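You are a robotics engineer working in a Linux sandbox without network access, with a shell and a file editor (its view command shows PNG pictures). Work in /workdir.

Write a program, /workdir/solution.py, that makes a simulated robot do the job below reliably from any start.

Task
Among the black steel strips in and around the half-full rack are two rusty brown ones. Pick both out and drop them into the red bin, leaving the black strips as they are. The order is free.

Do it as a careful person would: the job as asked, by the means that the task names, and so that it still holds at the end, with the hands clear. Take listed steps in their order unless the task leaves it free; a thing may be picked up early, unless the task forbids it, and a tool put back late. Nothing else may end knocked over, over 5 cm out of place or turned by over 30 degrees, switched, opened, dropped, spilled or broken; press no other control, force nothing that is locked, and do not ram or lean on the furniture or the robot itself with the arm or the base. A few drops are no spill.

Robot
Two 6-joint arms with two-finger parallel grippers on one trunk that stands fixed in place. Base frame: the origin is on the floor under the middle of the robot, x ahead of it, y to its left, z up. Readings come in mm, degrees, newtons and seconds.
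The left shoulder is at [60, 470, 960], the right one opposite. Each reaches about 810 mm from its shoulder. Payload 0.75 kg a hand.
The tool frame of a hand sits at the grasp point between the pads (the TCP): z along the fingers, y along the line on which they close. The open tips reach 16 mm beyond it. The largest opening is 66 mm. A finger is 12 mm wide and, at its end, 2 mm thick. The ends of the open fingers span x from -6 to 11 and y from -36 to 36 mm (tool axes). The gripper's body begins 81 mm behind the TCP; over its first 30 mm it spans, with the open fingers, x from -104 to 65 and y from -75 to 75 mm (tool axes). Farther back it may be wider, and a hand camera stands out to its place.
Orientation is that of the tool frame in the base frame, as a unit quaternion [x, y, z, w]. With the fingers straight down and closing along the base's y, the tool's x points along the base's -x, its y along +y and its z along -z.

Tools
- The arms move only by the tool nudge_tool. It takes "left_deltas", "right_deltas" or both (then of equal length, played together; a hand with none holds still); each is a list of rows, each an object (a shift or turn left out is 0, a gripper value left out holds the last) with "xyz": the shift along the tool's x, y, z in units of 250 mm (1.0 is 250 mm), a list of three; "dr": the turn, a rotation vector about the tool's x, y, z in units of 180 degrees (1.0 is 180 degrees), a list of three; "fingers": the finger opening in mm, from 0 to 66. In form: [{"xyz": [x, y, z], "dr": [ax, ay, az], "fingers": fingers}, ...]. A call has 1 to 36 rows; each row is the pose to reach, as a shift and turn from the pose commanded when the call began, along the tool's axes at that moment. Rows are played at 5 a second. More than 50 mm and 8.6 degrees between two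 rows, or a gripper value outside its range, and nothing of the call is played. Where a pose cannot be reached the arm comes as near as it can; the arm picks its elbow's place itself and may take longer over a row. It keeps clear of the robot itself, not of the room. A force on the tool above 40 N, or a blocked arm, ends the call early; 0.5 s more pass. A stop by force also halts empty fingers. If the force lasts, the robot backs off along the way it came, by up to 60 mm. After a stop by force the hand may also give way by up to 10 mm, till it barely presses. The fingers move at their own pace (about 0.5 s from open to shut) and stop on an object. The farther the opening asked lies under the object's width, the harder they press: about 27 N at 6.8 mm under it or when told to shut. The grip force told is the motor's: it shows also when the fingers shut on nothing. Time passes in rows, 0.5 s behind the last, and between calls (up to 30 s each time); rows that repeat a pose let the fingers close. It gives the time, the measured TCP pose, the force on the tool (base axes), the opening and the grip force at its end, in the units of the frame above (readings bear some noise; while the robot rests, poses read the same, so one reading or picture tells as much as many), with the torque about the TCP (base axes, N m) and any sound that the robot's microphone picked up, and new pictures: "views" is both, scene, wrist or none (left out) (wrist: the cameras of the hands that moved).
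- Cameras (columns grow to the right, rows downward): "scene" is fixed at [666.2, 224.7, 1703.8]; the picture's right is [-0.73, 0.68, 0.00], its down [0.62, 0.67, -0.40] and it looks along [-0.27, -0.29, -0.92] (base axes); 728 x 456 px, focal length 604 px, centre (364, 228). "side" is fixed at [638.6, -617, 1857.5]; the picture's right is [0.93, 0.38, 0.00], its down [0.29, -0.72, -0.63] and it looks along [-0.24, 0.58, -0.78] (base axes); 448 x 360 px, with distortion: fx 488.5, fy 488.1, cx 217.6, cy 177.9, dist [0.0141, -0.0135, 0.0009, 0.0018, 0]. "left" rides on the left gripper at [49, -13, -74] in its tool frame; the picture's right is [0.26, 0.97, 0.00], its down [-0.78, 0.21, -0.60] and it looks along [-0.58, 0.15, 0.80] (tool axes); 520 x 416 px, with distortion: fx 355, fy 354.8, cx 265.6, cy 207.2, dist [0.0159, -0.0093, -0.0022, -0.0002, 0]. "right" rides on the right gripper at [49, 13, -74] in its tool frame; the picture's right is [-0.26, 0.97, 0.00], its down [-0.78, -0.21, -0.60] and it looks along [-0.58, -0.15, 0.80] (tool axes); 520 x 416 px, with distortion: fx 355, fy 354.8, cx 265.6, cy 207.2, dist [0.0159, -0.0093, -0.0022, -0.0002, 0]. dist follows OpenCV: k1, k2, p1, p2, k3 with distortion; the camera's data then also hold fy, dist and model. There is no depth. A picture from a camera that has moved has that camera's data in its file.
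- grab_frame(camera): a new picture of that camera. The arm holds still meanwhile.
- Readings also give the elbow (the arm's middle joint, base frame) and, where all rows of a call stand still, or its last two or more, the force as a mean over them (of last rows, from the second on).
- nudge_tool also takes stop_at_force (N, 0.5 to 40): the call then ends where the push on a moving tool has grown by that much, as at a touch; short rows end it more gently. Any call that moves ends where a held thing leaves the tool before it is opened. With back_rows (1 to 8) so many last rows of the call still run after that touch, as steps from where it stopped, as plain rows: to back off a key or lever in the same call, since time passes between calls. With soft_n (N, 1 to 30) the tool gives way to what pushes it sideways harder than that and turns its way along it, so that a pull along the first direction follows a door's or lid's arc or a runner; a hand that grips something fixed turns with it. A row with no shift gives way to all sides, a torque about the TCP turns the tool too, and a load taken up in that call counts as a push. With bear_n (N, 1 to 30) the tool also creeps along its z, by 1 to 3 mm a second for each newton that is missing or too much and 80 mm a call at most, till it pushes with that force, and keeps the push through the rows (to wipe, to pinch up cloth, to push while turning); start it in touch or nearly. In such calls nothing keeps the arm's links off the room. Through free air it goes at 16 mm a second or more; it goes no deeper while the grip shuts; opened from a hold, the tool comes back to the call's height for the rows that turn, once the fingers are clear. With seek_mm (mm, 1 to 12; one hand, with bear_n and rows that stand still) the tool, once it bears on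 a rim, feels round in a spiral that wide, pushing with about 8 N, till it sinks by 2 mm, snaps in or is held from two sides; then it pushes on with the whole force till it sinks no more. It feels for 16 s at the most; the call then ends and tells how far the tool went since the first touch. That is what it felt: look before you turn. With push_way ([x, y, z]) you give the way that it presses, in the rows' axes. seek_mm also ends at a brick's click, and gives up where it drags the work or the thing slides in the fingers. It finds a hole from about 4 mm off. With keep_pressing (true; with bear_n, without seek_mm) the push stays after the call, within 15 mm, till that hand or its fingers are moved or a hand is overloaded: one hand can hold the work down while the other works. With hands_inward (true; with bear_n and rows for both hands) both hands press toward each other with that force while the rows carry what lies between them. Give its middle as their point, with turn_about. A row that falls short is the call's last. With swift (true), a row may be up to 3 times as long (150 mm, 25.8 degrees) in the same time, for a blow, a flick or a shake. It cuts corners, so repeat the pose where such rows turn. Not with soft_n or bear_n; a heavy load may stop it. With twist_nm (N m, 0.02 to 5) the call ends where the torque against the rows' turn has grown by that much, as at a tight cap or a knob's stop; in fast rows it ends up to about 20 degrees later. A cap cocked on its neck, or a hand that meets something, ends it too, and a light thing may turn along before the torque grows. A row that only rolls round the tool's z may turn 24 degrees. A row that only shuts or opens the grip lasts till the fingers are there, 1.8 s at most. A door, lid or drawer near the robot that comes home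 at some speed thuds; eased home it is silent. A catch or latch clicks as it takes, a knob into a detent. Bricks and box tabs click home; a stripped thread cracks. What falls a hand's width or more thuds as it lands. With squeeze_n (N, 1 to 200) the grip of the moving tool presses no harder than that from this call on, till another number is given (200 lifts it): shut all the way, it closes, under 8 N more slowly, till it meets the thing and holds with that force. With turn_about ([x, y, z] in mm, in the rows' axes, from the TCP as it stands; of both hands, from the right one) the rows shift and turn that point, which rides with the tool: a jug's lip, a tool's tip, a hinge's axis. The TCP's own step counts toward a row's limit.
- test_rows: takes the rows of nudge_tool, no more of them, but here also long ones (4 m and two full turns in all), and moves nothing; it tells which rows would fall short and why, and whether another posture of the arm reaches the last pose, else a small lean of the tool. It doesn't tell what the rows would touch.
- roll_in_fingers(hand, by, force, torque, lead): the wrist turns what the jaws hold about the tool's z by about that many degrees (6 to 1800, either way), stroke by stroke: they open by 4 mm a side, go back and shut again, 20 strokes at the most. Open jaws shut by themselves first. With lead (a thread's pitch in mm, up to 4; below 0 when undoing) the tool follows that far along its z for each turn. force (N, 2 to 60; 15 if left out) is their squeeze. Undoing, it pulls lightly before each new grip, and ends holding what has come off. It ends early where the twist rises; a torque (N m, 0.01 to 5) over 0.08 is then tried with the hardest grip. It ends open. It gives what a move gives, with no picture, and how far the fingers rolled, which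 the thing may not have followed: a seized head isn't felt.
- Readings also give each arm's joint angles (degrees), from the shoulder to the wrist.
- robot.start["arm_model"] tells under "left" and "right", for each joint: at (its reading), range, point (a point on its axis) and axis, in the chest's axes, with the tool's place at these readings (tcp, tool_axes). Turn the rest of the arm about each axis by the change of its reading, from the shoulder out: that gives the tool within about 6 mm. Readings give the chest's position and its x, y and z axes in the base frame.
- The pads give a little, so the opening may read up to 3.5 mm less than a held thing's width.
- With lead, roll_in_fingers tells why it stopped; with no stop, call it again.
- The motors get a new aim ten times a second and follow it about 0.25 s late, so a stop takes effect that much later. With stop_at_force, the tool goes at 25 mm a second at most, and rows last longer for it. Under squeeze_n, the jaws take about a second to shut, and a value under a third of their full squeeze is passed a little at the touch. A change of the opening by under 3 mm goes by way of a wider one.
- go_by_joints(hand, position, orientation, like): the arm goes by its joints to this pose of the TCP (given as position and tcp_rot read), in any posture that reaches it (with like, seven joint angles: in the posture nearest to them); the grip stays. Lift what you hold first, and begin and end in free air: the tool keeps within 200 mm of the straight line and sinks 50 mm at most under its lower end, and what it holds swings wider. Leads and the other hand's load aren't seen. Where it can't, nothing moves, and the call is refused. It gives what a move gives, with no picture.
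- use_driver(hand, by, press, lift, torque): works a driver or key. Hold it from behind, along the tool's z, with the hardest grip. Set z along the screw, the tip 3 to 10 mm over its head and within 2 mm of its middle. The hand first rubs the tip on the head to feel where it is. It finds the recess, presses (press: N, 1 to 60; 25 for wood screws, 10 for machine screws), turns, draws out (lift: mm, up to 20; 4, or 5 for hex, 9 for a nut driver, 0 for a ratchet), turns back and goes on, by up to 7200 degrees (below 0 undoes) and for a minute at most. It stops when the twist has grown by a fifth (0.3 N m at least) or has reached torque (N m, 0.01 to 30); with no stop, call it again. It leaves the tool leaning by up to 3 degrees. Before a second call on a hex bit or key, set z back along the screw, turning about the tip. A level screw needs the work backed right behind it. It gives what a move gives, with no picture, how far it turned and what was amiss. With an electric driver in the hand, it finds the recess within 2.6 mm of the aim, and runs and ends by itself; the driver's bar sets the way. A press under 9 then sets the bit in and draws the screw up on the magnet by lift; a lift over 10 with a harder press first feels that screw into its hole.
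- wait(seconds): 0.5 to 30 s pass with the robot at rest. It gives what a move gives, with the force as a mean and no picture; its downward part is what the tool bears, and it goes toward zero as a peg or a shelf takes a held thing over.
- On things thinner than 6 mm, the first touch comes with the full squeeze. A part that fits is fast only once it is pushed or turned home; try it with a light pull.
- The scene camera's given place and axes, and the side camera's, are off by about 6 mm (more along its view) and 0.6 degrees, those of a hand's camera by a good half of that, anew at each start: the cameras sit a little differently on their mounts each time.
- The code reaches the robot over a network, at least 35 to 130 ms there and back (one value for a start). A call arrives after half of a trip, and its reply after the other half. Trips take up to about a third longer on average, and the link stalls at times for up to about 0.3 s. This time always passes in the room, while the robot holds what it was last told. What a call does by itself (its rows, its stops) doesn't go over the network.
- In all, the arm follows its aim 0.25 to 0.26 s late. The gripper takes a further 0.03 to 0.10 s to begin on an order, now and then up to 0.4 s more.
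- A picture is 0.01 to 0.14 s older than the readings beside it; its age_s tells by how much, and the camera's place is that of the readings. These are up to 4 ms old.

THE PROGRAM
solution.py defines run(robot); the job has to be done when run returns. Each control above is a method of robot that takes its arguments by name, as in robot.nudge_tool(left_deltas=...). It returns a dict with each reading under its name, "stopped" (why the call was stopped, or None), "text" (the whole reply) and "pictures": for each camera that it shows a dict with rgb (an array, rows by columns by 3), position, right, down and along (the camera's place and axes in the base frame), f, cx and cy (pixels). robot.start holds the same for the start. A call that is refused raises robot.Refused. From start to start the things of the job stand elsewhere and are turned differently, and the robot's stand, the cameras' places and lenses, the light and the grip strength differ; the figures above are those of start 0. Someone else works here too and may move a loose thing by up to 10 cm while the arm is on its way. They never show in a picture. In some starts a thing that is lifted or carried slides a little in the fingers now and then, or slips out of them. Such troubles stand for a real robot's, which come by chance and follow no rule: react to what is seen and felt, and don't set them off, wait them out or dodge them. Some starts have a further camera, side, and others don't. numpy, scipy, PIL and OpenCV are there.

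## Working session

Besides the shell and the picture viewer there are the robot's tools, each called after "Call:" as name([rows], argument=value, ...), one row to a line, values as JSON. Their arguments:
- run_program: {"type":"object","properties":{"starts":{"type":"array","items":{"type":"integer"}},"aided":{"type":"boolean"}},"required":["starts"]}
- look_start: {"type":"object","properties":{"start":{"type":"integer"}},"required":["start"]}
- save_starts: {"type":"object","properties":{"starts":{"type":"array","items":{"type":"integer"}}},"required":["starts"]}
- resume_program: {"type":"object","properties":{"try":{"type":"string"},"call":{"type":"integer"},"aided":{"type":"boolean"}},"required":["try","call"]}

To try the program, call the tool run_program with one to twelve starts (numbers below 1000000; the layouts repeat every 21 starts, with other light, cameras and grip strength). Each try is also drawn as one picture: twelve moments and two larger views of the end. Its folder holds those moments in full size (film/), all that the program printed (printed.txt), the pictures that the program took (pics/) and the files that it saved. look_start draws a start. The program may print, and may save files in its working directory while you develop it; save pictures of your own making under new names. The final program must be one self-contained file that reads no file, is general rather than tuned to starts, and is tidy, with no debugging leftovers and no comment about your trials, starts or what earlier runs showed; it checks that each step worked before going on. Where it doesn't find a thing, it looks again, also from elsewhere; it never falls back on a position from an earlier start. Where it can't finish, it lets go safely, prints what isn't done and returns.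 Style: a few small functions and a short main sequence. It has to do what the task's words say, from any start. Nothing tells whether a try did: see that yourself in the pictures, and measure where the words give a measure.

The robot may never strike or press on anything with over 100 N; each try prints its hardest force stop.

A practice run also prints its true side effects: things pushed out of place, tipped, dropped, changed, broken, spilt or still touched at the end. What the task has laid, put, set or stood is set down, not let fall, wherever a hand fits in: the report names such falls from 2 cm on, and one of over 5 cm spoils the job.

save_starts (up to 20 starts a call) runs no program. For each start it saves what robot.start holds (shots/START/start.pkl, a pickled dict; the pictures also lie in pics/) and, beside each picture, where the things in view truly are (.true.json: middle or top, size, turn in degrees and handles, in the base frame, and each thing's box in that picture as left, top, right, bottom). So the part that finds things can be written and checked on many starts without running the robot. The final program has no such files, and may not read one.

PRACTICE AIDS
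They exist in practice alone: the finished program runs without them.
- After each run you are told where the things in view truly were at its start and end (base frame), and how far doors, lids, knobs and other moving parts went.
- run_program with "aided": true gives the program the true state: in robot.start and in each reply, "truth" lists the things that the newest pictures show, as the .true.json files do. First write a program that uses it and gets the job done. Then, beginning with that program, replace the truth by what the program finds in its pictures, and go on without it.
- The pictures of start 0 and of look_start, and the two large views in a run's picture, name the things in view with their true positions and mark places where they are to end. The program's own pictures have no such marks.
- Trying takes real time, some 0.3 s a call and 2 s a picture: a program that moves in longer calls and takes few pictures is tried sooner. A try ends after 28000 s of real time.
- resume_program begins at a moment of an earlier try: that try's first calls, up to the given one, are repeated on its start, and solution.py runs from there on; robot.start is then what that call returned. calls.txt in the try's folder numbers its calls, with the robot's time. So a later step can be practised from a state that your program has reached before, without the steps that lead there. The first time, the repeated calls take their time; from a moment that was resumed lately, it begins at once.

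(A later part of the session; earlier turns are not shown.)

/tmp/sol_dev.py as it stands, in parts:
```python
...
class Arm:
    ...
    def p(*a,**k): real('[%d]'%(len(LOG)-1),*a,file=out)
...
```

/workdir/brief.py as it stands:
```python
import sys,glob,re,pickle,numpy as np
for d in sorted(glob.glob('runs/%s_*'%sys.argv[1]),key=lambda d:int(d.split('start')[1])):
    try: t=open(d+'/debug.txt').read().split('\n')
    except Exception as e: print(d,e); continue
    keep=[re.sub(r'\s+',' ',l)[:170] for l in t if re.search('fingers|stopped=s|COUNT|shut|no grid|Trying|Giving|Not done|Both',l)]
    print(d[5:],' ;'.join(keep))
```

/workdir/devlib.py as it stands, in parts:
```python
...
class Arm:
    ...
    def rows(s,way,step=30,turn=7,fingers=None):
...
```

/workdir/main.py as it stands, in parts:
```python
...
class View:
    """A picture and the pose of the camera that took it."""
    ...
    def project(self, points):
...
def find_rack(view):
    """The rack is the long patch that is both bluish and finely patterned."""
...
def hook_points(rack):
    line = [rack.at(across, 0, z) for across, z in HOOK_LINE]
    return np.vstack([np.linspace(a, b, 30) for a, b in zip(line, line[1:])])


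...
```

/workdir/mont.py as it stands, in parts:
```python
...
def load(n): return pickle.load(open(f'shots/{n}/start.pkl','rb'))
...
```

View /tmp/o.png

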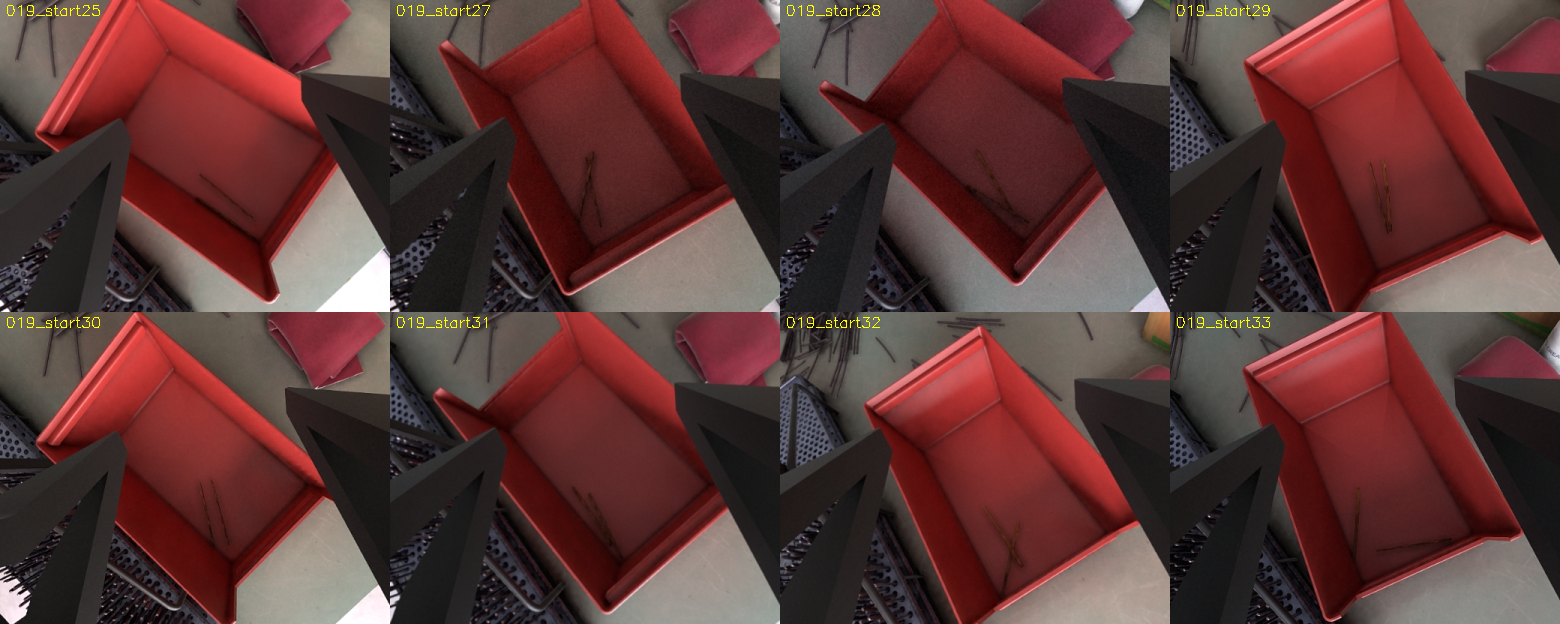

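Call:
run_program(starts=[34,35,36,37,38,39,40,41,42,43,44,45])

```text
start 34: the program ran to its end; ended at 87 s after 77 calls; force stops 1, the hardest at 40 N; side effects: strip was pushed out of place; strip was pushed out of place; strip was pushed out of place; rack was pushed out of place; strip was pushed out of place; picture: runs/020_start34/film.png
truly, at the start (base frame, mm): rusty strip middle [309.0, 31.0, 788.0], turned 112.0 degrees; reject bin middle [527.0, 32.0, 802.0], turned -6.0 degrees; rusty strip middle [314.0, -100.0, 788.0], turned 179.0 degrees; racked strip middle [317.0, -142.0, 787.0], turned 15.0 degrees; racked strip middle [309.0, -142.0, 787.0], turned 152.0 degrees; racked strip middle [327.0, -141.0, 787.0], turned -168.0 degrees; racked strip middle [338.0, -143.0, 788.0], turned 162.0 degrees; racked strip middle [298.0, -141.0, 788.0], turned 109.0 degrees; racked strip middle [324.0, -133.0, 788.0], turned -165.0 degrees; racked strip middle [312.0, -132.0, 787.0], turned -31.0 degrees; racked strip middle [332.0, -134.0, 787.0], turned -178.0 degrees; racked strip middle [302.0, -133.0, 787.0], turned -154.0 degrees; racked strip middle [347.0, -142.0, 788.0], turned 14.0 degrees; racked strip middle [288.0, -143.0, 788.0], turned -80.0 degrees; racked strip middle [342.0, -134.0, 787.0], turned 11.0 degrees; racked strip middle [329.0, -125.0, 788.0], turned 158.0 degrees
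truly, at the end (base frame, mm): rusty strip middle [503.0, -33.0, 748.0], turned -93.0 degrees; reject bin middle [527.0, 32.0, 802.0], turned -6.0 degrees; rusty strip middle [483.0, -29.0, 746.0], turned -134.0 degrees; wooden block middle [222.0, -115.0, 757.0], turned -89.0 degrees; racked strip middle [358.0, 279.0, 787.0], turned -14.0 degrees; racked strip middle [364.0, 271.0, 787.0], turned -15.0 degrees; racked strip middle [360.0, 262.0, 787.0], turned -14.0 degrees; racked strip middle [366.0, 254.0, 787.0], turned -15.0 degrees; racked strip middle [367.0, 237.0, 787.0], turned -15.0 degrees; racked strip middle [327.0, 252.0, 788.0], turned 120.0 degrees; racked strip middle [370.0, 222.0, 788.0], turned 122.0 degrees; racked strip middle [311.0, 258.0, 787.0], turned -18.0 degrees; racked strip middle [348.0, 219.0, 787.0], turned 175.0 degrees; half-full plating rack middle [308.0, 262.0, 1026.0], turned -84.0 degrees; racked strip middle [301.0, 257.0, 787.0], turned -107.0 degrees; racked strip middle [371.0, 202.0, 787.0], turned -15.0 degrees

start 35: the program ran to its end; ended at 85 s after 73 calls; force stops 0; side effects: none; picture: runs/020_start35/film.png
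truly, at the start (base frame, mm): rusty strip middle [310.0, 82.0, 788.0], turned 67.0 degrees; reject bin middle [545.0, 85.0, 802.0], turned -161.0 degrees; rusty strip middle [313.0, -48.0, 788.0], turned 127.0 degrees; racked strip middle [329.0, -93.0, 788.0], turned -54.0 degrees; racked strip middle [338.0, -91.0, 788.0], turned 125.0 degrees; racked strip middle [319.0, -92.0, 788.0], turned 11.0 degrees; racked strip middle [349.0, -92.0, 788.0], turned 13.0 degrees; racked strip middle [307.0, -91.0, 788.0], turned 143.0 degrees; racked strip middle [322.0, -83.0, 788.0], turned -165.0 degrees; racked strip middle [334.0, -83.0, 788.0], turned 16.0 degrees; racked strip middle [314.0, -84.0, 788.0], turned -40.0 degrees; racked strip middle [344.0, -83.0, 788.0], turned 8.0 degrees; racked strip middle [358.0, -91.0, 788.0], turned 73.0 degrees; racked strip middle [298.0, -91.0, 788.0], turned 109.0 degrees; racked strip middle [354.0, -84.0, 788.0], turned -5.0 degrees; racked strip middle [304.0, -83.0, 788.0], turned -1.0 degrees
truly, at the end (base frame, mm): rusty strip middle [563.0, 15.0, 745.0], turned -156.0 degrees; reject bin middle [545.0, 85.0, 802.0], turned -161.0 degrees; rusty strip middle [505.0, 51.0, 746.0], turned 95.0 degrees; racked strip middle [305.0, 177.0, 788.0], turned 175.0 degrees; racked strip middle [285.0, 160.0, 788.0], turned -78.0 degrees; racked strip middle [300.0, 168.0, 788.0], turned 22.0 degrees; racked strip middle [315.0, 176.0, 788.0], turned -166.0 degrees; racked strip middle [295.0, 161.0, 788.0], turned 114.0 degrees; racked strip middle [280.0, 150.0, 788.0], turned -131.0 degrees; racked strip middle [336.0, 193.0, 788.0], turned 42.0 degrees; racked strip middle [311.0, 169.0, 788.0], turned 63.0 degrees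; racked strip middle [290.0, 152.0, 788.0], turned 152.0 degrees; racked strip middle [331.0, 184.0, 788.0], turned -91.0 degrees; racked strip middle [276.0, 141.0, 788.0], turned -92.0 degrees; racked strip middle [325.0, 177.0, 788.0], turned 178.0 degrees; racked strip middle [306.0, 160.0, 788.0], turned -103.0 degrees

start 36: the program ran to its end; ended at 86 s after 75 calls; force stops 0; side effects: none; picture: runs/020_start36/film.png
truly, at the start (base frame, mm): rusty strip middle [310.0, 132.0, 788.0], turned 67.0 degrees; reject bin middle [565.0, 106.0, 802.0], turned -8.0 degrees; rusty strip middle [313.0, 2.0, 788.0], turned 127.0 degrees; racked strip middle [288.0, -42.0, 788.0], turned -80.0 degrees; racked strip middle [279.0, -41.0, 788.0], turned 42.0 degrees; racked strip middle [298.0, -41.0, 788.0], turned 109.0 degrees; racked strip middle [282.0, -33.0, 788.0], turned 164.0 degrees; racked strip middle [272.0, -32.0, 788.0], turned 154.0 degrees; racked strip middle [307.0, -41.0, 788.0], turned 143.0 degrees; racked strip middle [293.0, -32.0, 788.0], turned 92.0 degrees; racked strip middle [304.0, -33.0, 788.0], turned -1.0 degrees; racked strip middle [279.0, -25.0, 788.0], turned -34.0 degrees; racked strip middle [319.0, -42.0, 788.0], turned 11.0 degrees; racked strip middle [289.0, -24.0, 788.0], turned 20.0 degrees; racked strip middle [298.0, -25.0, 788.0], turned -125.0 degrees; racked strip middle [314.0, -34.0, 788.0], turned -40.0 degrees
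truly, at the end (base frame, mm): rusty strip middle [517.0, 45.0, 745.0], turned 73.0 degrees; reject bin middle [565.0, 106.0, 802.0], turned -8.0 degrees; rusty strip middle [550.0, 114.0, 745.0], turned -115.0 degrees; racked strip middle [305.0, 227.0, 788.0], turned 175.0 degrees; racked strip middle [285.0, 211.0, 788.0], turned -79.0 degrees; racked strip middle [300.0, 218.0, 787.0], turned 24.0 degrees; racked strip middle [315.0, 226.0, 788.0], turned -166.0 degrees; racked strip middle [295.0, 211.0, 788.0], turned 114.0 degrees; racked strip middle [336.0, 243.0, 788.0], turned 42.0 degrees; racked strip middle [280.0, 200.0, 788.0], turned -131.0 degrees; racked strip middle [331.0, 236.0, 787.0], turned -84.0 degrees; racked strip middle [311.0, 219.0, 788.0], turned 63.0 degrees; racked strip middle [290.0, 202.0, 788.0], turned 153.0 degrees; racked strip middle [325.0, 227.0, 788.0], turned 178.0 degrees; racked strip middle [351.0, 253.0, 788.0], turned 121.0 degrees; racked strip middle [276.0, 194.0, 787.0], turned -87.0 degrees

start 37: the program ran to its end; ended at 80 s after 69 calls; force stops 0; side effects: none; picture: runs/020_start37/film.png
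truly, at the start (base frame, mm): rusty strip middle [310.0, 32.0, 788.0], turned 67.0 degrees; reject bin middle [544.0, -28.0, 802.0], turned 16.0 degrees; racked strip middle [275.0, 57.0, 788.0], turned -102.0 degrees; racked strip middle [280.0, 67.0, 788.0], turned 123.0 degrees; racked strip middle [284.0, 58.0, 788.0], turned -168.0 degrees; racked strip middle [290.0, 65.0, 788.0], turned -99.0 degrees; racked strip middle [280.0, 48.0, 788.0], turned -71.0 degrees; racked strip middle [276.0, 75.0, 788.0], turned -27.0 degrees; racked strip middle [286.0, 74.0, 788.0], turned -48.0 degrees; racked strip middle [296.0, 59.0, 788.0], turned 66.0 degrees; racked strip middle [291.0, 49.0, 788.0], turned -28.0 degrees; racked strip middle [299.0, 66.0, 788.0], turned 168.0 degrees; racked strip middle [274.0, 40.0, 788.0], turned -158.0 degrees; racked strip middle [284.0, 40.0, 788.0], turned -173.0 degrees; racked strip middle [296.0, 76.0, 788.0], turned 64.0 degrees; racked strip middle [280.0, 84.0, 788.0], turned -177.0 degrees
truly, at the end (base frame, mm): rusty strip middle [520.0, -65.0, 745.0], turned -104.0 degrees; reject bin middle [544.0, -28.0, 802.0], turned 16.0 degrees; rusty strip middle [512.0, -71.0, 746.0], turned -105.0 degrees; racked strip middle [288.0, -142.0, 788.0], turned -80.0 degrees; racked strip middle [317.0, -142.0, 788.0], turned 17.0 degrees; racked strip middle [307.0, -141.0, 788.0], turned 143.0 degrees; racked strip middle [298.0, -141.0, 788.0], turned 109.0 degrees; racked strip middle [277.0, -142.0, 788.0], turned 33.0 degrees; racked strip middle [328.0, -141.0, 788.0], turned -45.0 degrees; racked strip middle [337.0, -141.0, 788.0], turned 125.0 degrees; racked strip middle [347.0, -142.0, 788.0], turned 19.0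 degrees; racked strip middle [302.0, -133.0, 787.0], turned 2.0 degrees; racked strip middle [322.0, -133.0, 788.0], turned -165.0 degrees; racked strip middle [312.0, -132.0, 788.0], turned -32.0 degrees; racked strip middle [293.0, -132.0, 788.0], turned 92.0 degrees; racked strip middle [282.0, -132.0, 788.0], turned 164.0 degrees

start 38: the program ran to its end; ended at 79 s after 71 calls; force stops 0; side effects: none; picture: runs/020_start38/film.png
truly, at the start (base frame, mm): rusty strip middle [310.0, 82.0, 788.0], turned 67.0 degrees; reject bin middle [546.0, 100.0, 802.0], turned 168.0 degrees; rusty strip middle [313.0, -48.0, 788.0], turned 127.0 degrees; racked strip middle [272.0, -82.0, 788.0], turned 154.0 degrees; racked strip middle [279.0, -75.0, 788.0], turned -34.0 degrees; racked strip middle [282.0, -83.0, 788.0], turned 164.0 degrees; racked strip middle [279.0, -91.0, 788.0], turned 42.0 degrees; racked strip middle [272.0, -66.0, 788.0], turned -166.0 degrees; racked strip middle [289.0, -74.0, 788.0], turned 20.0 degrees; racked strip middle [288.0, -92.0, 788.0], turned -80.0 degrees; racked strip middle [293.0, -82.0, 788.0], turned 92.0 degrees; racked strip middle [284.0, -65.0, 788.0], turned 33.0 degrees; racked strip middle [294.0, -67.0, 788.0], turned -79.0 degrees; racked strip middle [298.0, -75.0, 788.0], turned -125.0 degrees; racked strip middle [279.0, -57.0, 788.0], turned -40.0 degrees; racked strip middle [298.0, -91.0, 788.0], turned 109.0 degrees
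truly, at the end (base frame, mm): rusty strip middle [494.0, 68.0, 745.0], turned -115.0 degrees; reject bin middle [546.0, 100.0, 802.0], turned 168.0 degrees; rusty strip middle [494.0, 44.0, 746.0], turned -119.0 degrees; racked strip middle [317.0, -92.0, 787.0], turned 14.0 degrees; racked strip middle [307.0, -91.0, 788.0], turned 143.0 degrees; racked strip middle [298.0, -91.0, 788.0], turned 109.0 degrees; racked strip middle [277.0, -92.0, 787.0], turned 46.0 degrees; racked strip middle [288.0, -91.0, 788.0], turned -81.0 degrees; racked strip middle [328.0, -91.0, 787.0], turned -28.0 degrees; racked strip middle [337.0, -91.0, 788.0], turned 125.0 degrees; racked strip middle [347.0, -92.0, 787.0], turned 11.0 degrees; racked strip middle [302.0, -83.0, 787.0], turned 4.0 degrees; racked strip middle [322.0, -83.0, 788.0], turned -165.0 degrees; racked strip middle [358.0, -91.0, 788.0], turned 73.0 degrees; racked strip middle [312.0, -82.0, 787.0], turned -54.0 degrees; racked strip middle [293.0, -82.0, 788.0], turned 93.0 degrees

start 39: the program ran to its end; ended at 84 s after 71 calls; force stops 0; side effects: none; picture: runs/020_start39/film.png
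truly, at the start (base frame, mm): rusty strip middle [310.0, 132.0, 788.0], turned 67.0 degrees; reject bin middle [539.0, 67.0, 802.0], turned 161.0 degrees; rusty strip middle [313.0, 2.0, 788.0], turned 127.0 degrees; racked strip middle [275.0, 124.0, 788.0], turned 109.0 degrees; racked strip middle [274.0, 140.0, 788.0], turned -158.0 degrees; racked strip middle [279.0, 132.0, 788.0], turned -177.0 degrees; racked strip middle [274.0, 107.0, 788.0], turned 148.0 degrees; racked strip middle [281.0, 114.0, 788.0], turned -7.0 degrees; racked strip middle [284.0, 122.0, 788.0], turned -126.0 degrees; racked strip middle [284.0, 140.0, 788.0], turned -173.0 degrees; racked strip middle [280.0, 148.0, 788.0], turned -71.0 degrees; racked strip middle [275.0, 157.0, 788.0], turned -102.0 degrees; racked strip middle [284.0, 106.0, 788.0], turned -14.0 degrees; racked strip middle [284.0, 158.0, 788.0], turned -168.0 degrees; racked strip middle [291.0, 149.0, 788.0], turned -28.0 degrees; racked strip middle [280.0, 96.0, 788.0], turned -69.0 degrees
truly, at the end (base frame, mm): rusty strip middle [510.0, 15.0, 745.0], turned -116.0 degrees; reject bin middle [539.0, 67.0, 802.0], turned 161.0 degrees; rusty strip middle [497.0, 45.0, 745.0], turned -99.0 degrees; racked strip middle [305.0, 227.0, 788.0], turned 175.0 degrees; racked strip middle [285.0, 211.0, 788.0], turned -78.0 degrees; racked strip middle [300.0, 218.0, 787.0], turned 23.0 degrees; racked strip middle [315.0, 227.0, 788.0], turned -166.0 degrees; racked strip middle [295.0, 211.0, 788.0], turned 114.0 degrees; racked strip middle [280.0, 200.0, 788.0], turned -131.0 degrees; racked strip middle [336.0, 243.0, 788.0], turned 43.0 degrees; racked strip middle [311.0, 219.0, 788.0], turned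 63.0 degrees; racked strip middle [331.0, 236.0, 787.0], turned -85.0 degrees; racked strip middle [276.0, 194.0, 787.0], turned -89.0 degrees; racked strip middle [290.0, 202.0, 788.0], turned 153.0 degrees; racked strip middle [325.0, 227.0, 788.0], turned 178.0 degrees; racked strip middle [306.0, 210.0, 788.0], turned -106.0 degrees

start 40: the program ran to its end; ended at 86 s after 72 calls; force stops 0; side effects: none; picture: runs/020_start40/film.png
truly, at the start (base frame, mm): rusty strip middle [360.0, 32.0, 788.0], turned 67.0 degrees; reject bin middle [596.0, -19.0, 802.0], turned -163.0 degrees; rusty strip middle [363.0, -98.0, 788.0], turned 127.0 degrees; racked strip middle [322.0, -116.0, 788.0], turned -166.0 degrees; racked strip middle [322.0, -132.0, 788.0], turned 154.0 degrees; racked strip middle [324.0, -97.0, 788.0], turned 91.0 degrees; racked strip middle [329.0, -125.0, 788.0], turned -34.0 degrees; racked strip middle [329.0, -107.0, 788.0], turned -40.0 degrees; racked strip middle [329.0, -141.0, 788.0], turned 42.0 degrees; racked strip middle [328.0, -89.0, 788.0], turned -174.0 degrees; racked strip middle [323.0, -80.0, 788.0], turned 121.0 degrees; racked strip middle [332.0, -132.0, 788.0], turned 164.0 degrees; racked strip middle [334.0, -115.0, 788.0], turned 33.0 degrees; racked strip middle [334.0, -97.0, 788.0], turned 33.0 degrees; racked strip middle [339.0, -124.0, 788.0], turned 20.0 degrees; racked strip middle [333.0, -81.0, 788.0], turned -132.0 degrees
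truly, at the end (base frame, mm): rusty strip middle [582.0, -52.0, 745.0], turned -52.0 degrees; reject bin middle [596.0, -19.0, 802.0], turned -163.0 degrees; rusty strip middle [580.0, -64.0, 746.0], turned -55.0 degrees; racked strip middle [327.0, -142.0, 788.0], turned 48.0 degrees; racked strip middle [338.0, -141.0, 788.0], turned -82.0 degrees; racked strip middle [348.0, -141.0, 788.0], turned 109.0 degrees; racked strip middle [322.0, -132.0, 788.0], turned 154.0 degrees; racked strip middle [332.0, -132.0, 788.0], turned 164.0 degrees; racked strip middle [357.0, -141.0, 788.0], turned 143.0 degrees; racked strip middle [367.0, -142.0, 788.0], turned 13.0 degrees; racked strip middle [343.0, -132.0, 788.0], turned 93.0 degrees; racked strip middle [352.0, -133.0, 787.0], turned -3.0 degrees; racked strip middle [327.0, -123.0, 787.0], turned -26.0 degrees; racked strip middle [337.0, -125.0, 787.0], turned 16.0 degrees; racked strip middle [378.0, -141.0, 787.0], turned -31.0 degrees; racked strip middle [362.0, -132.0, 787.0], turned -49.0 degrees

start 41: the program ran to its end; ended at 87 s after 71 calls; force stops 0; side effects: none; picture: runs/020_start41/film.png
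truly, at the start (base frame, mm): rusty strip middle [360.0, 32.0, 788.0], turned 67.0 degrees; reject bin middle [620.0, -38.0, 802.0], turned 1.0 degrees; rusty strip middle [363.0, -98.0, 788.0], turned 127.0 degrees; racked strip middle [326.0, 91.0, 788.0], turned -92.0 degrees; racked strip middle [330.0, 100.0, 788.0], turned -131.0 degrees; racked strip middle [329.0, -141.0, 788.0], turned 42.0 degrees; racked strip middle [330.0, 84.0, 788.0], turned -177.0 degrees; racked strip middle [338.0, -142.0, 788.0], turned -80.0 degrees; racked strip middle [322.0, -132.0, 788.0], turned 154.0 degrees; racked strip middle [336.0, 110.0, 788.0], turned -76.0 degrees; racked strip middle [326.0, 75.0, 788.0], turned -27.0 degrees; racked strip middle [335.0, 92.0, 788.0], turned -174.0 degrees; racked strip middle [332.0, -132.0, 788.0], turned 164.0 degrees; racked strip middle [340.0, 102.0, 788.0], turned 152.0 degrees; racked strip middle [348.0, -141.0, 788.0], turned 109.0 degrees; racked strip middle [330.0, 67.0, 788.0], turned 123.0 degrees
truly, at the end (base frame, mm): rusty strip middle [554.0, -77.0, 745.0], turned -89.0 degrees; reject bin middle [620.0, -38.0, 802.0], turned 1.0 degrees; rusty strip middle [564.0, -101.0, 745.0], turned 98.0 degrees; racked strip middle [327.0, -142.0, 787.0], turned 34.0 degrees; racked strip middle [338.0, -142.0, 788.0], turned -80.0 degrees; racked strip middle [348.0, -142.0, 788.0], turned 108.0 degrees; racked strip middle [322.0, -132.0, 788.0], turned 154.0 degrees; racked strip middle [332.0, -132.0, 788.0], turned 164.0 degrees; racked strip middle [357.0, -141.0, 788.0], turned 143.0 degrees; racked strip middle [343.0, -132.0, 788.0], turned 93.0 degrees; racked strip middle [367.0, -142.0, 787.0], turned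 20.0 degrees; racked strip middle [352.0, -133.0, 787.0], turned -1.0 degrees; racked strip middle [327.0, -123.0, 787.0], turned -27.0 degrees; racked strip middle [337.0, -125.0, 787.0], turned 21.0 degrees; racked strip middle [377.0, -141.0, 787.0], turned -48.0 degrees; racked strip middle [362.0, -132.0, 787.0], turned -37.0 degrees

start 42: the program ran to its end; ended at 85 s after 74 calls; force stops 0; side effects: none; picture: runs/020_start42/film.png
truly, at the start (base frame, mm): rusty strip middle [360.0, 82.0, 788.0], turned 67.0 degrees; reject bin middle [606.0, 101.0, 802.0], turned -8.0 degrees; rusty strip middle [363.0, -48.0, 788.0], turned 127.0 degrees; racked strip middle [322.0, -66.0, 788.0], turned -166.0 degrees; racked strip middle [322.0, -82.0, 788.0], turned 154.0 degrees; racked strip middle [324.0, -47.0, 788.0], turned 91.0 degrees; racked strip middle [329.0, -57.0, 788.0], turned -40.0 degrees; racked strip middle [329.0, -75.0, 788.0], turned -34.0 degrees; racked strip middle [334.0, -65.0, 788.0], turned 33.0 degrees; racked strip middle [328.0, -40.0, 788.0], turned -174.0 degrees; racked strip middle [332.0, -83.0, 788.0], turned 164.0 degrees; racked strip middle [329.0, -91.0, 788.0], turned 42.0 degrees; racked strip middle [323.0, -30.0, 788.0], turned 121.0 degrees; racked strip middle [334.0, -48.0, 788.0], turned 33.0 degrees; racked strip middle [339.0, -74.0, 788.0], turned 20.0 degrees; racked strip middle [333.0, -32.0, 788.0], turned -132.0 degrees
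truly, at the end (base frame, mm): rusty strip middle [565.0, 45.0, 745.0], turned 106.0 degrees; reject bin middle [606.0, 101.0, 802.0], turned -8.0 degrees; rusty strip middle [603.0, 91.0, 745.0], turned -151.0 degrees; racked strip middle [355.0, 177.0, 788.0], turned 175.0 degrees; racked strip middle [335.0, 160.0, 788.0], turned -77.0 degrees; racked strip middle [352.0, 169.0, 788.0], turned 23.0 degrees; racked strip middle [365.0, 176.0, 788.0], turned -166.0 degrees; racked strip middle [345.0, 161.0, 788.0], turned 114.0 degrees; racked strip middle [387.0, 195.0, 788.0], turned 47.0 degrees; racked strip middle [330.0, 150.0, 788.0], turned -130.0 degrees; racked strip middle [361.0, 169.0, 788.0], turned 63.0 degrees; racked strip middle [381.0, 184.0, 788.0], turned -91.0 degrees; racked strip middle [340.0, 152.0, 788.0], turned 152.0 degrees; racked strip middle [375.0, 177.0, 788.0], turned 178.0 degrees; racked strip middle [401.0, 203.0, 788.0], turned 121.0 degrees; racked strip middle [396.0, 195.0, 788.0], turned 115.0 degrees

start 43: the program ran to its end; ended at 82 s after 72 calls; force stops 0; side effects: none; picture: runs/020_start43/film.png
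truly, at the start (base frame, mm): rusty strip middle [310.0, 82.0, 788.0], turned 67.0 degrees; reject bin middle [518.0, -16.0, 802.0], turned 175.0 degrees; rusty strip middle [313.0, -48.0, 788.0], turned 127.0 degrees; racked strip middle [329.0, -93.0, 788.0], turned -54.0 degrees; racked strip middle [338.0, -91.0, 788.0], turned 125.0 degrees; racked strip middle [334.0, -83.0, 788.0], turned 16.0 degrees; racked strip middle [319.0, -92.0, 788.0], turned 11.0 degrees; racked strip middle [322.0, -83.0, 788.0], turned -165.0 degrees; racked strip middle [349.0, -92.0, 788.0], turned 13.0 degrees; racked strip middle [344.0, -83.0, 788.0], turned 8.0 degrees; racked strip middle [338.0, -76.0, 788.0], turned -117.0 degrees; racked strip middle [314.0, -84.0, 788.0], turned -40.0 degrees; racked strip middle [327.0, -74.0, 788.0], turned 157.0 degrees; racked strip middle [354.0, -84.0, 788.0], turned -5.0 degrees; racked strip middle [307.0, -91.0, 788.0], turned 143.0 degrees; racked strip middle [358.0, -91.0, 788.0], turned 73.0 degrees
truly, at the end (base frame, mm): rusty strip middle [477.0, -52.0, 746.0], turned -123.0 degrees; reject bin middle [518.0, -16.0, 802.0], turned 175.0 degrees; rusty strip middle [484.0, -54.0, 745.0], turned -123.0 degrees; racked strip middle [317.0, -92.0, 788.0], turned 14.0 degrees; racked strip middle [307.0, -91.0, 788.0], turned 143.0 degrees; racked strip middle [298.0, -91.0, 788.0], turned 109.0 degrees; racked strip middle [277.0, -92.0, 788.0], turned 40.0 degrees; racked strip middle [288.0, -91.0, 788.0], turned -80.0 degrees; racked strip middle [328.0, -91.0, 788.0], turned -29.0 degrees; racked strip middle [338.0, -91.0, 788.0], turned 125.0 degrees; racked strip middle [347.0, -92.0, 788.0], turned 16.0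 degrees; racked strip middle [358.0, -93.0, 788.0], turned 76.0 degrees; racked strip middle [302.0, -83.0, 787.0], turned -1.0 degrees; racked strip middle [322.0, -83.0, 788.0], turned -165.0 degrees; racked strip middle [312.0, -82.0, 787.0], turned -41.0 degrees; racked strip middle [293.0, -82.0, 788.0], turned 93.0 degrees

start 44: the program ran to its end; ended at 79 s after 71 calls; force stops 0; side effects: none; picture: runs/020_start44/film.png
truly, at the start (base frame, mm): rusty strip middle [310.0, 82.0, 788.0], turned 67.0 degrees; reject bin middle [523.0, 86.0, 802.0], turned 2.0 degrees; rusty strip middle [313.0, -48.0, 788.0], turned 127.0 degrees; racked strip middle [284.0, -65.0, 788.0], turned 33.0 degrees; racked strip middle [279.0, -57.0, 788.0], turned -40.0 degrees; racked strip middle [294.0, -67.0, 788.0], turned -79.0 degrees; racked strip middle [289.0, -74.0, 788.0], turned 20.0 degrees; racked strip middle [279.0, -75.0, 788.0], turned -34.0 degrees; racked strip middle [272.0, -66.0, 788.0], turned -166.0 degrees; racked strip middle [298.0, -75.0, 788.0], turned -125.0 degrees; racked strip middle [282.0, -83.0, 788.0], turned 164.0 degrees; racked strip middle [284.0, -48.0, 788.0], turned 33.0 degrees; racked strip middle [293.0, -82.0, 788.0], turned 92.0 degrees; racked strip middle [272.0, -82.0, 788.0], turned 154.0 degrees; racked strip middle [274.0, -47.0, 788.0], turned 91.0 degrees; racked strip middle [279.0, -91.0, 788.0], turned 42.0 degrees
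truly, at the end (base frame, mm): rusty strip middle [517.0, 10.0, 746.0], turned -150.0 degrees; reject bin middle [523.0, 86.0, 802.0], turned 2.0 degrees; rusty strip middle [523.0, 29.0, 745.0], turned 170.0 degrees; racked strip middle [305.0, 177.0, 788.0], turned 175.0 degrees; racked strip middle [285.0, 161.0, 788.0], turned -79.0 degrees; racked strip middle [300.0, 168.0, 788.0], turned 40.0 degrees; racked strip middle [336.0, 193.0, 788.0], turned 46.0 degrees; racked strip middle [317.0, 177.0, 788.0], turned -156.0 degrees; racked strip middle [331.0, 187.0, 787.0], turned -122.0 degrees; racked strip middle [295.0, 161.0, 788.0], turned 114.0 degrees; racked strip middle [351.0, 203.0, 788.0], turned 121.0 degrees; racked strip middle [311.0, 169.0, 788.0], turned 63.0 degrees; racked strip middle [281.0, 152.0, 788.0], turned -133.0 degrees; racked strip middle [346.0, 195.0, 788.0], turned 115.0 degrees; racked strip middle [327.0, 177.0, 788.0], turned 171.0 degrees; half-full plating rack middle [324.0, 181.0, 1026.0], turned -91.0 degrees

start 45: the program ran to its end; ended at 86 s after 70 calls; force stops 0; side effects: none; picture: runs/020_start45/film.png
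truly, at the start (base frame, mm): rusty strip middle [310.0, 32.0, 788.0], turned 67.0 degrees; reject bin middle [518.0, -32.0, 802.0], turned -7.0 degrees; rusty strip middle [313.0, -98.0, 788.0], turned 127.0 degrees; racked strip middle [322.0, -133.0, 788.0], turned -165.0 degrees; racked strip middle [314.0, -134.0, 788.0], turned -40.0 degrees; racked strip middle [319.0, -142.0, 788.0], turned 11.0 degrees; racked strip middle [327.0, -124.0, 788.0], turned 157.0 degrees; racked strip middle [334.0, -133.0, 788.0], turned 16.0 degrees; racked strip middle [329.0, -143.0, 788.0], turned -54.0 degrees; racked strip middle [338.0, -126.0, 788.0], turned -117.0 degrees; racked strip middle [338.0, -141.0, 788.0], turned 125.0 degrees; racked strip middle [307.0, -141.0, 788.0], turned 143.0 degrees; racked strip middle [304.0, -133.0, 788.0], turned -1.0 degrees; racked strip middle [344.0, -133.0, 788.0], turned 8.0 degrees; racked strip middle [343.0, -117.0, 788.0], turned -99.0 degrees; racked strip middle [298.0, -125.0, 788.0], turned -125.0 degrees
truly, at the end (base frame, mm): rusty strip middle [499.0, -87.0, 746.0], turned -107.0 degrees; reject bin middle [518.0, -32.0, 802.0], turned -7.0 degrees; rusty strip middle [492.0, -96.0, 745.0], turned -107.0 degrees; racked strip middle [286.0, -144.0, 787.0], turned -33.0 degrees; racked strip middle [295.0, -142.0, 788.0], turned -140.0 degrees; racked strip middle [306.0, -141.0, 787.0], turned 33.0 degrees; racked strip middle [316.0, -141.0, 787.0], turned 33.0 degrees; racked strip middle [326.0, -142.0, 787.0], turned -31.0 degrees; racked strip middle [336.0, -140.0, 787.0], turned 38.0 degrees; racked strip middle [289.0, -135.0, 787.0], turned -17.0 degrees; racked strip middle [310.0, -133.0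, 788.0], turned 0.0 degrees; racked strip middle [298.0, -133.0, 787.0], turned 160.0 degrees; racked strip middle [281.0, -134.0, 787.0], turned 49.0 degrees; racked strip middle [346.0, -139.0, 788.0], turned 16.0 degrees; racked strip middle [320.0, -132.0, 787.0], turned 68.0 degrees; racked strip middle [330.0, -133.0, 787.0], turned -31.0 degrees
```

```bash
cd /workdir; python3 brief.py 020; cat runs/020_start34/debug.txt | cut -c1-220 | head -12
```

```text
020_start34  [2 park] stopped=stopped in row 3 (left hand): the force on the tool passed its limit at 40 N (the readings are from after the stop); the commanded pose is now the measu ;[7] fingers [-1.1 0.5 -2.1] [ 0. 0.2 -0. -0.1] ;[23] shut [-0.3 -0.9 2.3] 3.2 ;[41] COUNT 1 ;[56] shut [-1.8 0.5 -2.5] 1.2 ;[76] COUNT 2 ;[77] Both rusty strips are in the bin.
020_start35 [6] fingers [-3.3 3.2 -0.9] [-0.1 -0.3 0.1 0.3] ;[20] shut [-0.8 -0.1 -0.1] 3.1 ;[37] COUNT 1 ;[52] shut [ 1.1 -0.1 1.1] 1.1 ;[72] COUNT 2 ;[73] Both rusty strips are in the bin.
020_start36 [6] fingers [-2.3 4. -4.7] [-0.2 -0.8 0.2 0.7] ;[20] shut [-2.4 -0.7 0.7] 3.2 ;[39] COUNT 1 ;[56] shut [-0.5 0.2 -0.6] 1.1 ;[74] COUNT 2 ;[75] Both rusty strips are in the bin.
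020_start37 [6] fingers [-2.6 -0.5 3. ] [-0.2 -1. 0.2 1. ] ;[22] shut [-2. 2.3 1.3] 1.1 ;[38] COUNT 1 ;[51] shut [-1.2 -0.3 0.9] 1.1 ;[68] COUNT 2 ;[69] Both rusty strips are in the bin.
020_start38 [5] fingers [3.2 0.8 0.2] [-0.2 -0.7 0.2 0.6] ;[19] shut [-1.9 1.5 -0.2] 3.4 ;[36] COUNT 1 ;[51] shut [ 0. -0.3 0.1] 1.2 ;[70] COUNT 2 ;[71] Both rusty strips are in the bin.
020_start39 [6] fingers [-0.6 -2.9 -5. ] [-0. -0.1 0. 0.1] ;[24] shut [-1.3 0.2 2. ] 3.1 ;[38] COUNT 1 ;[52] shut [ 0.5 -0.4 -2.3] 1.0 ;[70] COUNT 2 ;[71] Both rusty strips are in the bin.
020_start40 [6] fingers [-0.7 -1. -1.8] [-0.2 -0.9 0.2 0.8] ;[20] shut [-2.1 1.3 -0.4] 3.4 ;[37] COUNT 1 ;[53] shut [ 0.6 -0.4 2.2] 1.0 ;[71] COUNT 2 ;[72] Both rusty strips are in the bin.
020_start41 [6] fingers [-0.5 -3.9 -1.2] [ 0. 0.1 -0. -0.1] ;[20] shut [-1.5 0.9 0.4] 3.2 ;[37] COUNT 1 ;[51] shut [-0.1 -1. 1.1] 1.0 ;[70] COUNT 2 ;[71] Both rusty strips are in the bin.
020_start42 [6] fingers [-2.9 -2.7 1.6] [-0.1 -0.3 0.1 0.3] ;[21] shut [-0.6 0.5 0.5] 3.2 ;[39] COUNT 1 ;[55] shut [0.9 1.2 1.7] 1.1 ;[73] COUNT 2 ;[74] Both rusty strips are in the bin.
020_start43 [6] fingers [-4.3 -3. 7.4] [-0.2 -0.6 0.1 0.6] ;[20] shut [-1.9 -0.5 0.1] 3.3 ;[38] COUNT 1 ;[53] shut [-0.2 -1.3 0.4] 1.1 ;[71] COUNT 2 ;[72] Both rusty strips are in the bin.
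020_start44 [6] fingers [-1. 0.1 -2.3] [-0.2 -0.6 0.1 0.6] ;[20] shut [-1.8 -0.5 0.8] 3.2 ;[37] COUNT 1 ;[51] shut [-0.1 -0.2 -0.4] 1.1 ;[70] COUNT 2 ;[71] Both rusty strips are in the bin.
020_start45 [6] fingers [-1.9 -0.1 -1.8] [-0.4 -1.6 0.4 1.5] ;[20] shut [ 2.3 -1.9 0.4] 3.2 ;[37] COUNT 1 ;[51] shut [ 3.9 -3.3 1.1] 1.0 ;[69] COUNT 2 ;[70] Both rusty strips are in the bin.
  [2 park] stopped=stopped in row 3 (left hand): the force on the tool passed its limit at 40 N (the readings are from after the stop); the commanded pose is now the measured one []
[7] fingers [-1.1  0.5 -2.1] [ 0.   0.2 -0.  -0.1]
[10] survey [[303.0, 171.0, 830.0], [318.0, 42.0, 830.0]]
[12] locate [318.6  35.5 829.8] [  0.2 -10.4 -81. ] [-1.8  0.3  0.1]
[14] locate [319.   34.  829.8] [  6.   -1.4 -54.4] [-2.1  0.3  0. ]
[16] locate [319.2  34.5 830. ] [ -2.8  -1.8 -52.9] [-2.   0.3  0.4]
[18] locate [319.7  34.8 829.6] [  0.5   3.4 -25.4] [-1.6 -0.7  0.4]
[20] locate [319.6  35.  829.9] [  1.5   6.4 -15.1] [-0.8  0.3  0.2]
[23]   shut [-0.3 -0.9  2.3] 3.2
[24]   lift [-0.5 -0.2  0.2] 3.2
[25]   lift [-0.9 -0.6  1.4] 3.2
[26]   lift [-1.4 -2.1  3.1] 0.9
```

View /workdir/runs/020_start34/film.png

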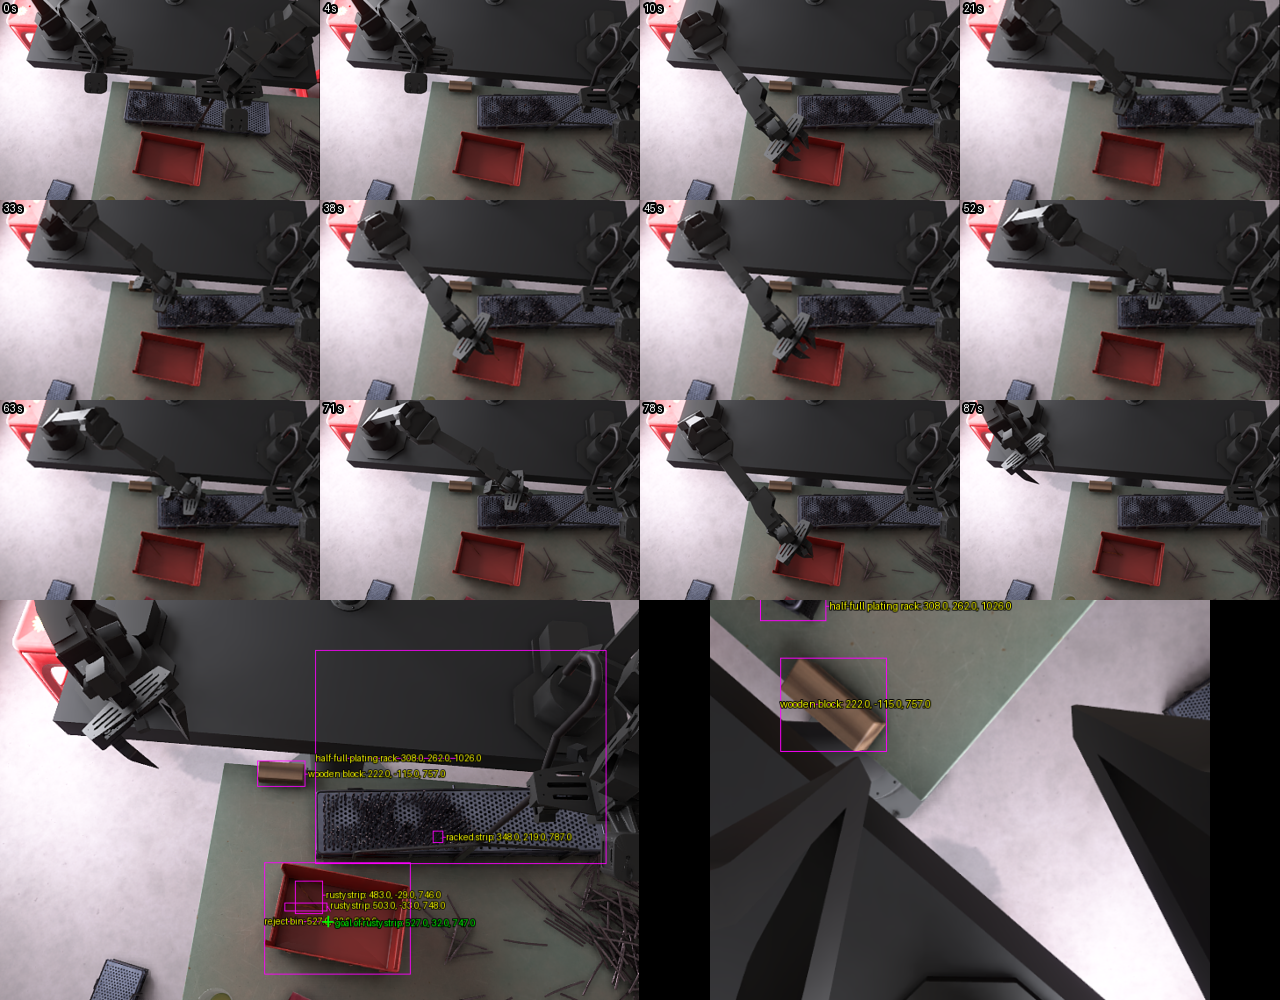

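```bash
cd /workdir && python3 - <<'E'
import pickle,numpy as np,cv2
from main import *
L=pickle.load(open('runs/020_start34/log.pkl','rb'))
for i in range(0,5):
    r=L[i][1]; print(i,L[i][0],r.get('time'),r.get('left_position'),r.get('left_tcp_rot'),r.get('left_ft_force'),r.get('left_elbow'),r.get('left_joint angles'),r.get('stopped'))
    if 'call' in r and r['call'][0]=='nudge_tool': rows=r['call'][1]['left_deltas']; print('   rows',len(rows),np.round(np.array(rows[-1]['xyz'])*250))
s=L[0][1]; v=View(s['pictures']['scene']); rack=find_rack(v); print(rack.middle,rack.yaw,v.pos,list(s['pictures']))
im=s['pictures']['scene']['rgb'].copy()
for u in v.project(hook_points(rack)): cv2.circle(im,tuple(u.astype(int)),1,(0,255,0),-1)
a=cv2.resize(im[:330,380:],None,fx=2,fy=2,interpolation=cv2.INTER_CUBIC)
b=s['pictures']['left']['rgb']; b=cv2.resize(b,(int(520*660/416),660))
cv2.imwrite('/tmp/o.png',np.hstack([a,b])[...,::-1])
E
python3 - <<'E'
import pickle,glob,numpy as np
for d in sorted(glob.glob('/workdir/runs/0*_start*')):
    try: L=pickle.load(open(d+'/log.pkl','rb'))
    except Exception: continue
    if d[14:17] in('009','011','012','019','020'):
        s=L[0][1]; P=[r for t,r in L if t=='park']
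        print(d[14:],np.round(s['left_position']),'->',[np.round(p['left_position']).astype(int).tolist() for p in P],[int(np.linalg.norm(p['left_ft_force'])) for p in P])
E
```

```text
0 start 0.0 [401.0, 162.7, 1109.4] [-0.02, 1.0, 0.008, 0.0] [4.9, -1.3, 1.4] [192.0, 350.2, 1208.1] [42.3, 24.5, 0.0, 45.8, -0.6, 110.3, 44.4] None
1 grab_frame None None None None None None None
2 park 1.6 [400.7, 177.0, 1108.3] [-0.018, 1.0, 0.001, 0.0] [-22.0, 25.2, -17.8] [183.9, 363.0, 1217.9] [40.8, 21.2, 0.0, 51.5, -0.1, 107.6, 42.7] stopped in row 3 (left hand): the force on the tool passed its limit at 40 N (the readings are from after the stop); the commanded pose is now the measured one
   rows 6 [ -6. 147.   2.]
3 park 3.5 [401.3, 293.2, 1097.1] [-0.017, 1.0, 0.001, -0.015] [19.5, -18.2, 9.5] [143.1, 428.1, 1251.0] [27.0, 6.5, 0.0, 74.7, 0.8, 100.3, 29.1] None
   rows 6 [ -5. 133.  -1.]
4 park 4.3 [401.7, 311.1, 1103.3] [-0.019, 1.0, 0.002, -0.019] [6.0, -10.1, -9.8] [141.0, 432.9, 1253.0] [24.5, 5.6, 0.0, 74.7, 0.8, 101.8, 26.8] None
   rows 1 [  0.  17. -12.]
[325. 150.] 0 [ 614.3   21.8 1699.7] ['scene', 'right', 'left', 'side']
009_start10 [ 248.  148. 1124.] -> [[191, 148, 996], [191, 398, 999]] [15, 10]
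009_start12 [ 252.  144. 1094.] -> [[236, 143, 996], [235, 352, 1001]] [15, 11]
009_start13 [ 277.   84. 1051.] -> [[176, 83, 992], [176, 296, 1003]] [20, 13]
009_start4 [ 261.  125. 1106.] -> [[191, 125, 995], [190, 346, 1000]] [18, 12]
009_start5 [ 272.   97. 1138.] -> [[182, 96, 994], [178, 342, 1000]] [18, 11]
009_start7 [ 440.  313. 1051.] -> [[441, 408, 1045]] [17]
009_start8 [ 246.  147. 1146.] -> [[167, 146, 996], [166, 369, 1001]] [16, 12]
009_start9 [ 453.  172. 1050.] -> [[457, 303, 1043]] [21]
011_start14 [ 263.  117. 1051.] -> [[163, 117, 995], [158, 343, 1000]] [18, 11]
011_start15 [ 231.  173. 1121.] -> [[181, 173, 996], [181, 382, 1002]] [17, 12]
011_start16 [ 456.  168. 1052.] -> [[458, 298, 1045]] [22]
011_start17 [ 263.  120. 1085.] -> [[187, 119, 995], [185, 333, 1002]] [17, 11]
011_start18 [ 229.  178. 1093.] -> [[186, 175, 998], [183, 395, 1000]] [15, 11]
011_start20 [ 280.   70. 1071.] -> [[232, 70, 993], [230, 303, 1002]] [19, 11]
011_start21 [ 348.  231. 1052.] -> [[350, 343, 1047]] [15]
011_start22 [ 268.  107. 1123.] -> [[190, 106, 996], [191, 332, 1000]] [19, 11]
011_start23 [ 251.  143. 1116.] -> [[182, 142, 994], [178, 368, 1001]] [16, 11]
011_start24 [ 278.   80. 1091.] -> [[181, 78, 992], [182, 292, 1004]] [20, 12]
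012_start14 [ 263.  117. 1051.] -> [[163, 117, 995], [158, 343, 1000]] [18, 11]
012_start16 [ 456.  168. 1052.] -> [[458, 298, 1045]] [22]
012_start17 [ 263.  120. 1085.] -> [[187, 120, 995], [185, 333, 1002]] [17, 11]
012_start23 [ 251.  143. 1116.] -> [[182, 142, 995], [179, 368, 1000]] [16, 11]
012_start25 [ 251.  144. 1124.] -> [[184, 143, 996], [176, 346, 1001]] [18, 12]
012_start26 [ 264.  120. 1085.] -> [[181, 120, 994], [179, 342, 1002]] [17, 11]
019_start25 [ 251.  144. 1124.] -> [[183, 143, 995], [177, 346, 1001]] [18, 12]
019_start27 [ 250.  147. 1152.] -> [[182, 145, 998], [180, 388, 1001]] [13, 10]
019_start28 [ 251.  144. 1086.] -> [[166, 145, 997], [165, 397, 1000]] [14, 9]
019_start29 [ 262.  120. 1134.] -> [[182, 116, 994], [180, 361, 1002]] [18, 13]
019_start30 [ 278.   75. 1051.] -> [[192, 74, 994], [190, 282, 1001]] [17, 11]
019_start31 [ 226.  181. 1122.] -> [[171, 180, 998], [170, 409, 1000]] [13, 10]
019_start32 [ 436.  393. 1051.] -> [[439, 424, 1048]] [15]
019_start33 [ 250.  146. 1106.] -> [[237, 146, 998], [234, 338, 1000]] [14, 11]
020_start34 [ 401.  163. 1109.] -> [[401, 177, 1108], [401, 293, 1097], [402, 311, 1103]] [37, 28, 15]
020_start35 [ 256.  132. 1120.] -> [[186, 131, 996], [184, 339, 999]] [17, 12]
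020_start36 [ 238.  166. 1086.] -> [[182, 163, 996], [182, 391, 1002]] [15, 13]
020_start37 [ 282.   68. 1051.] -> [[182, 68, 991], [180, 287, 1004]] [20, 13]
020_start38 [ 398.  273. 1107.] -> [[399, 344, 1101]] [20]
020_start39 [ 258.  134. 1093.] -> [[182, 133, 996], [180, 391, 1001]] [17, 10]
020_start40 [ 273.   99. 1126.] -> [[237, 98, 993], [234, 308, 1002]] [18, 12]
020_start41 [ 269.  108. 1097.] -> [[237, 106, 994], [234, 308, 1002]] [16, 10]
020_start42 [ 242.  159. 1120.] -> [[230, 157, 999], [232, 339, 998]] [10, 12]
020_start43 [ 264.  119. 1076.] -> [[181, 118, 994], [181, 348, 1001]] [18, 12]
020_start44 [ 248.  147. 1096.] -> [[197, 145, 997], [194, 333, 1000]] [16, 13]
020_start45 [ 449.  177. 1050.] -> [[186, 181, 1014], [165, 297, 989]] [27, 11]
```

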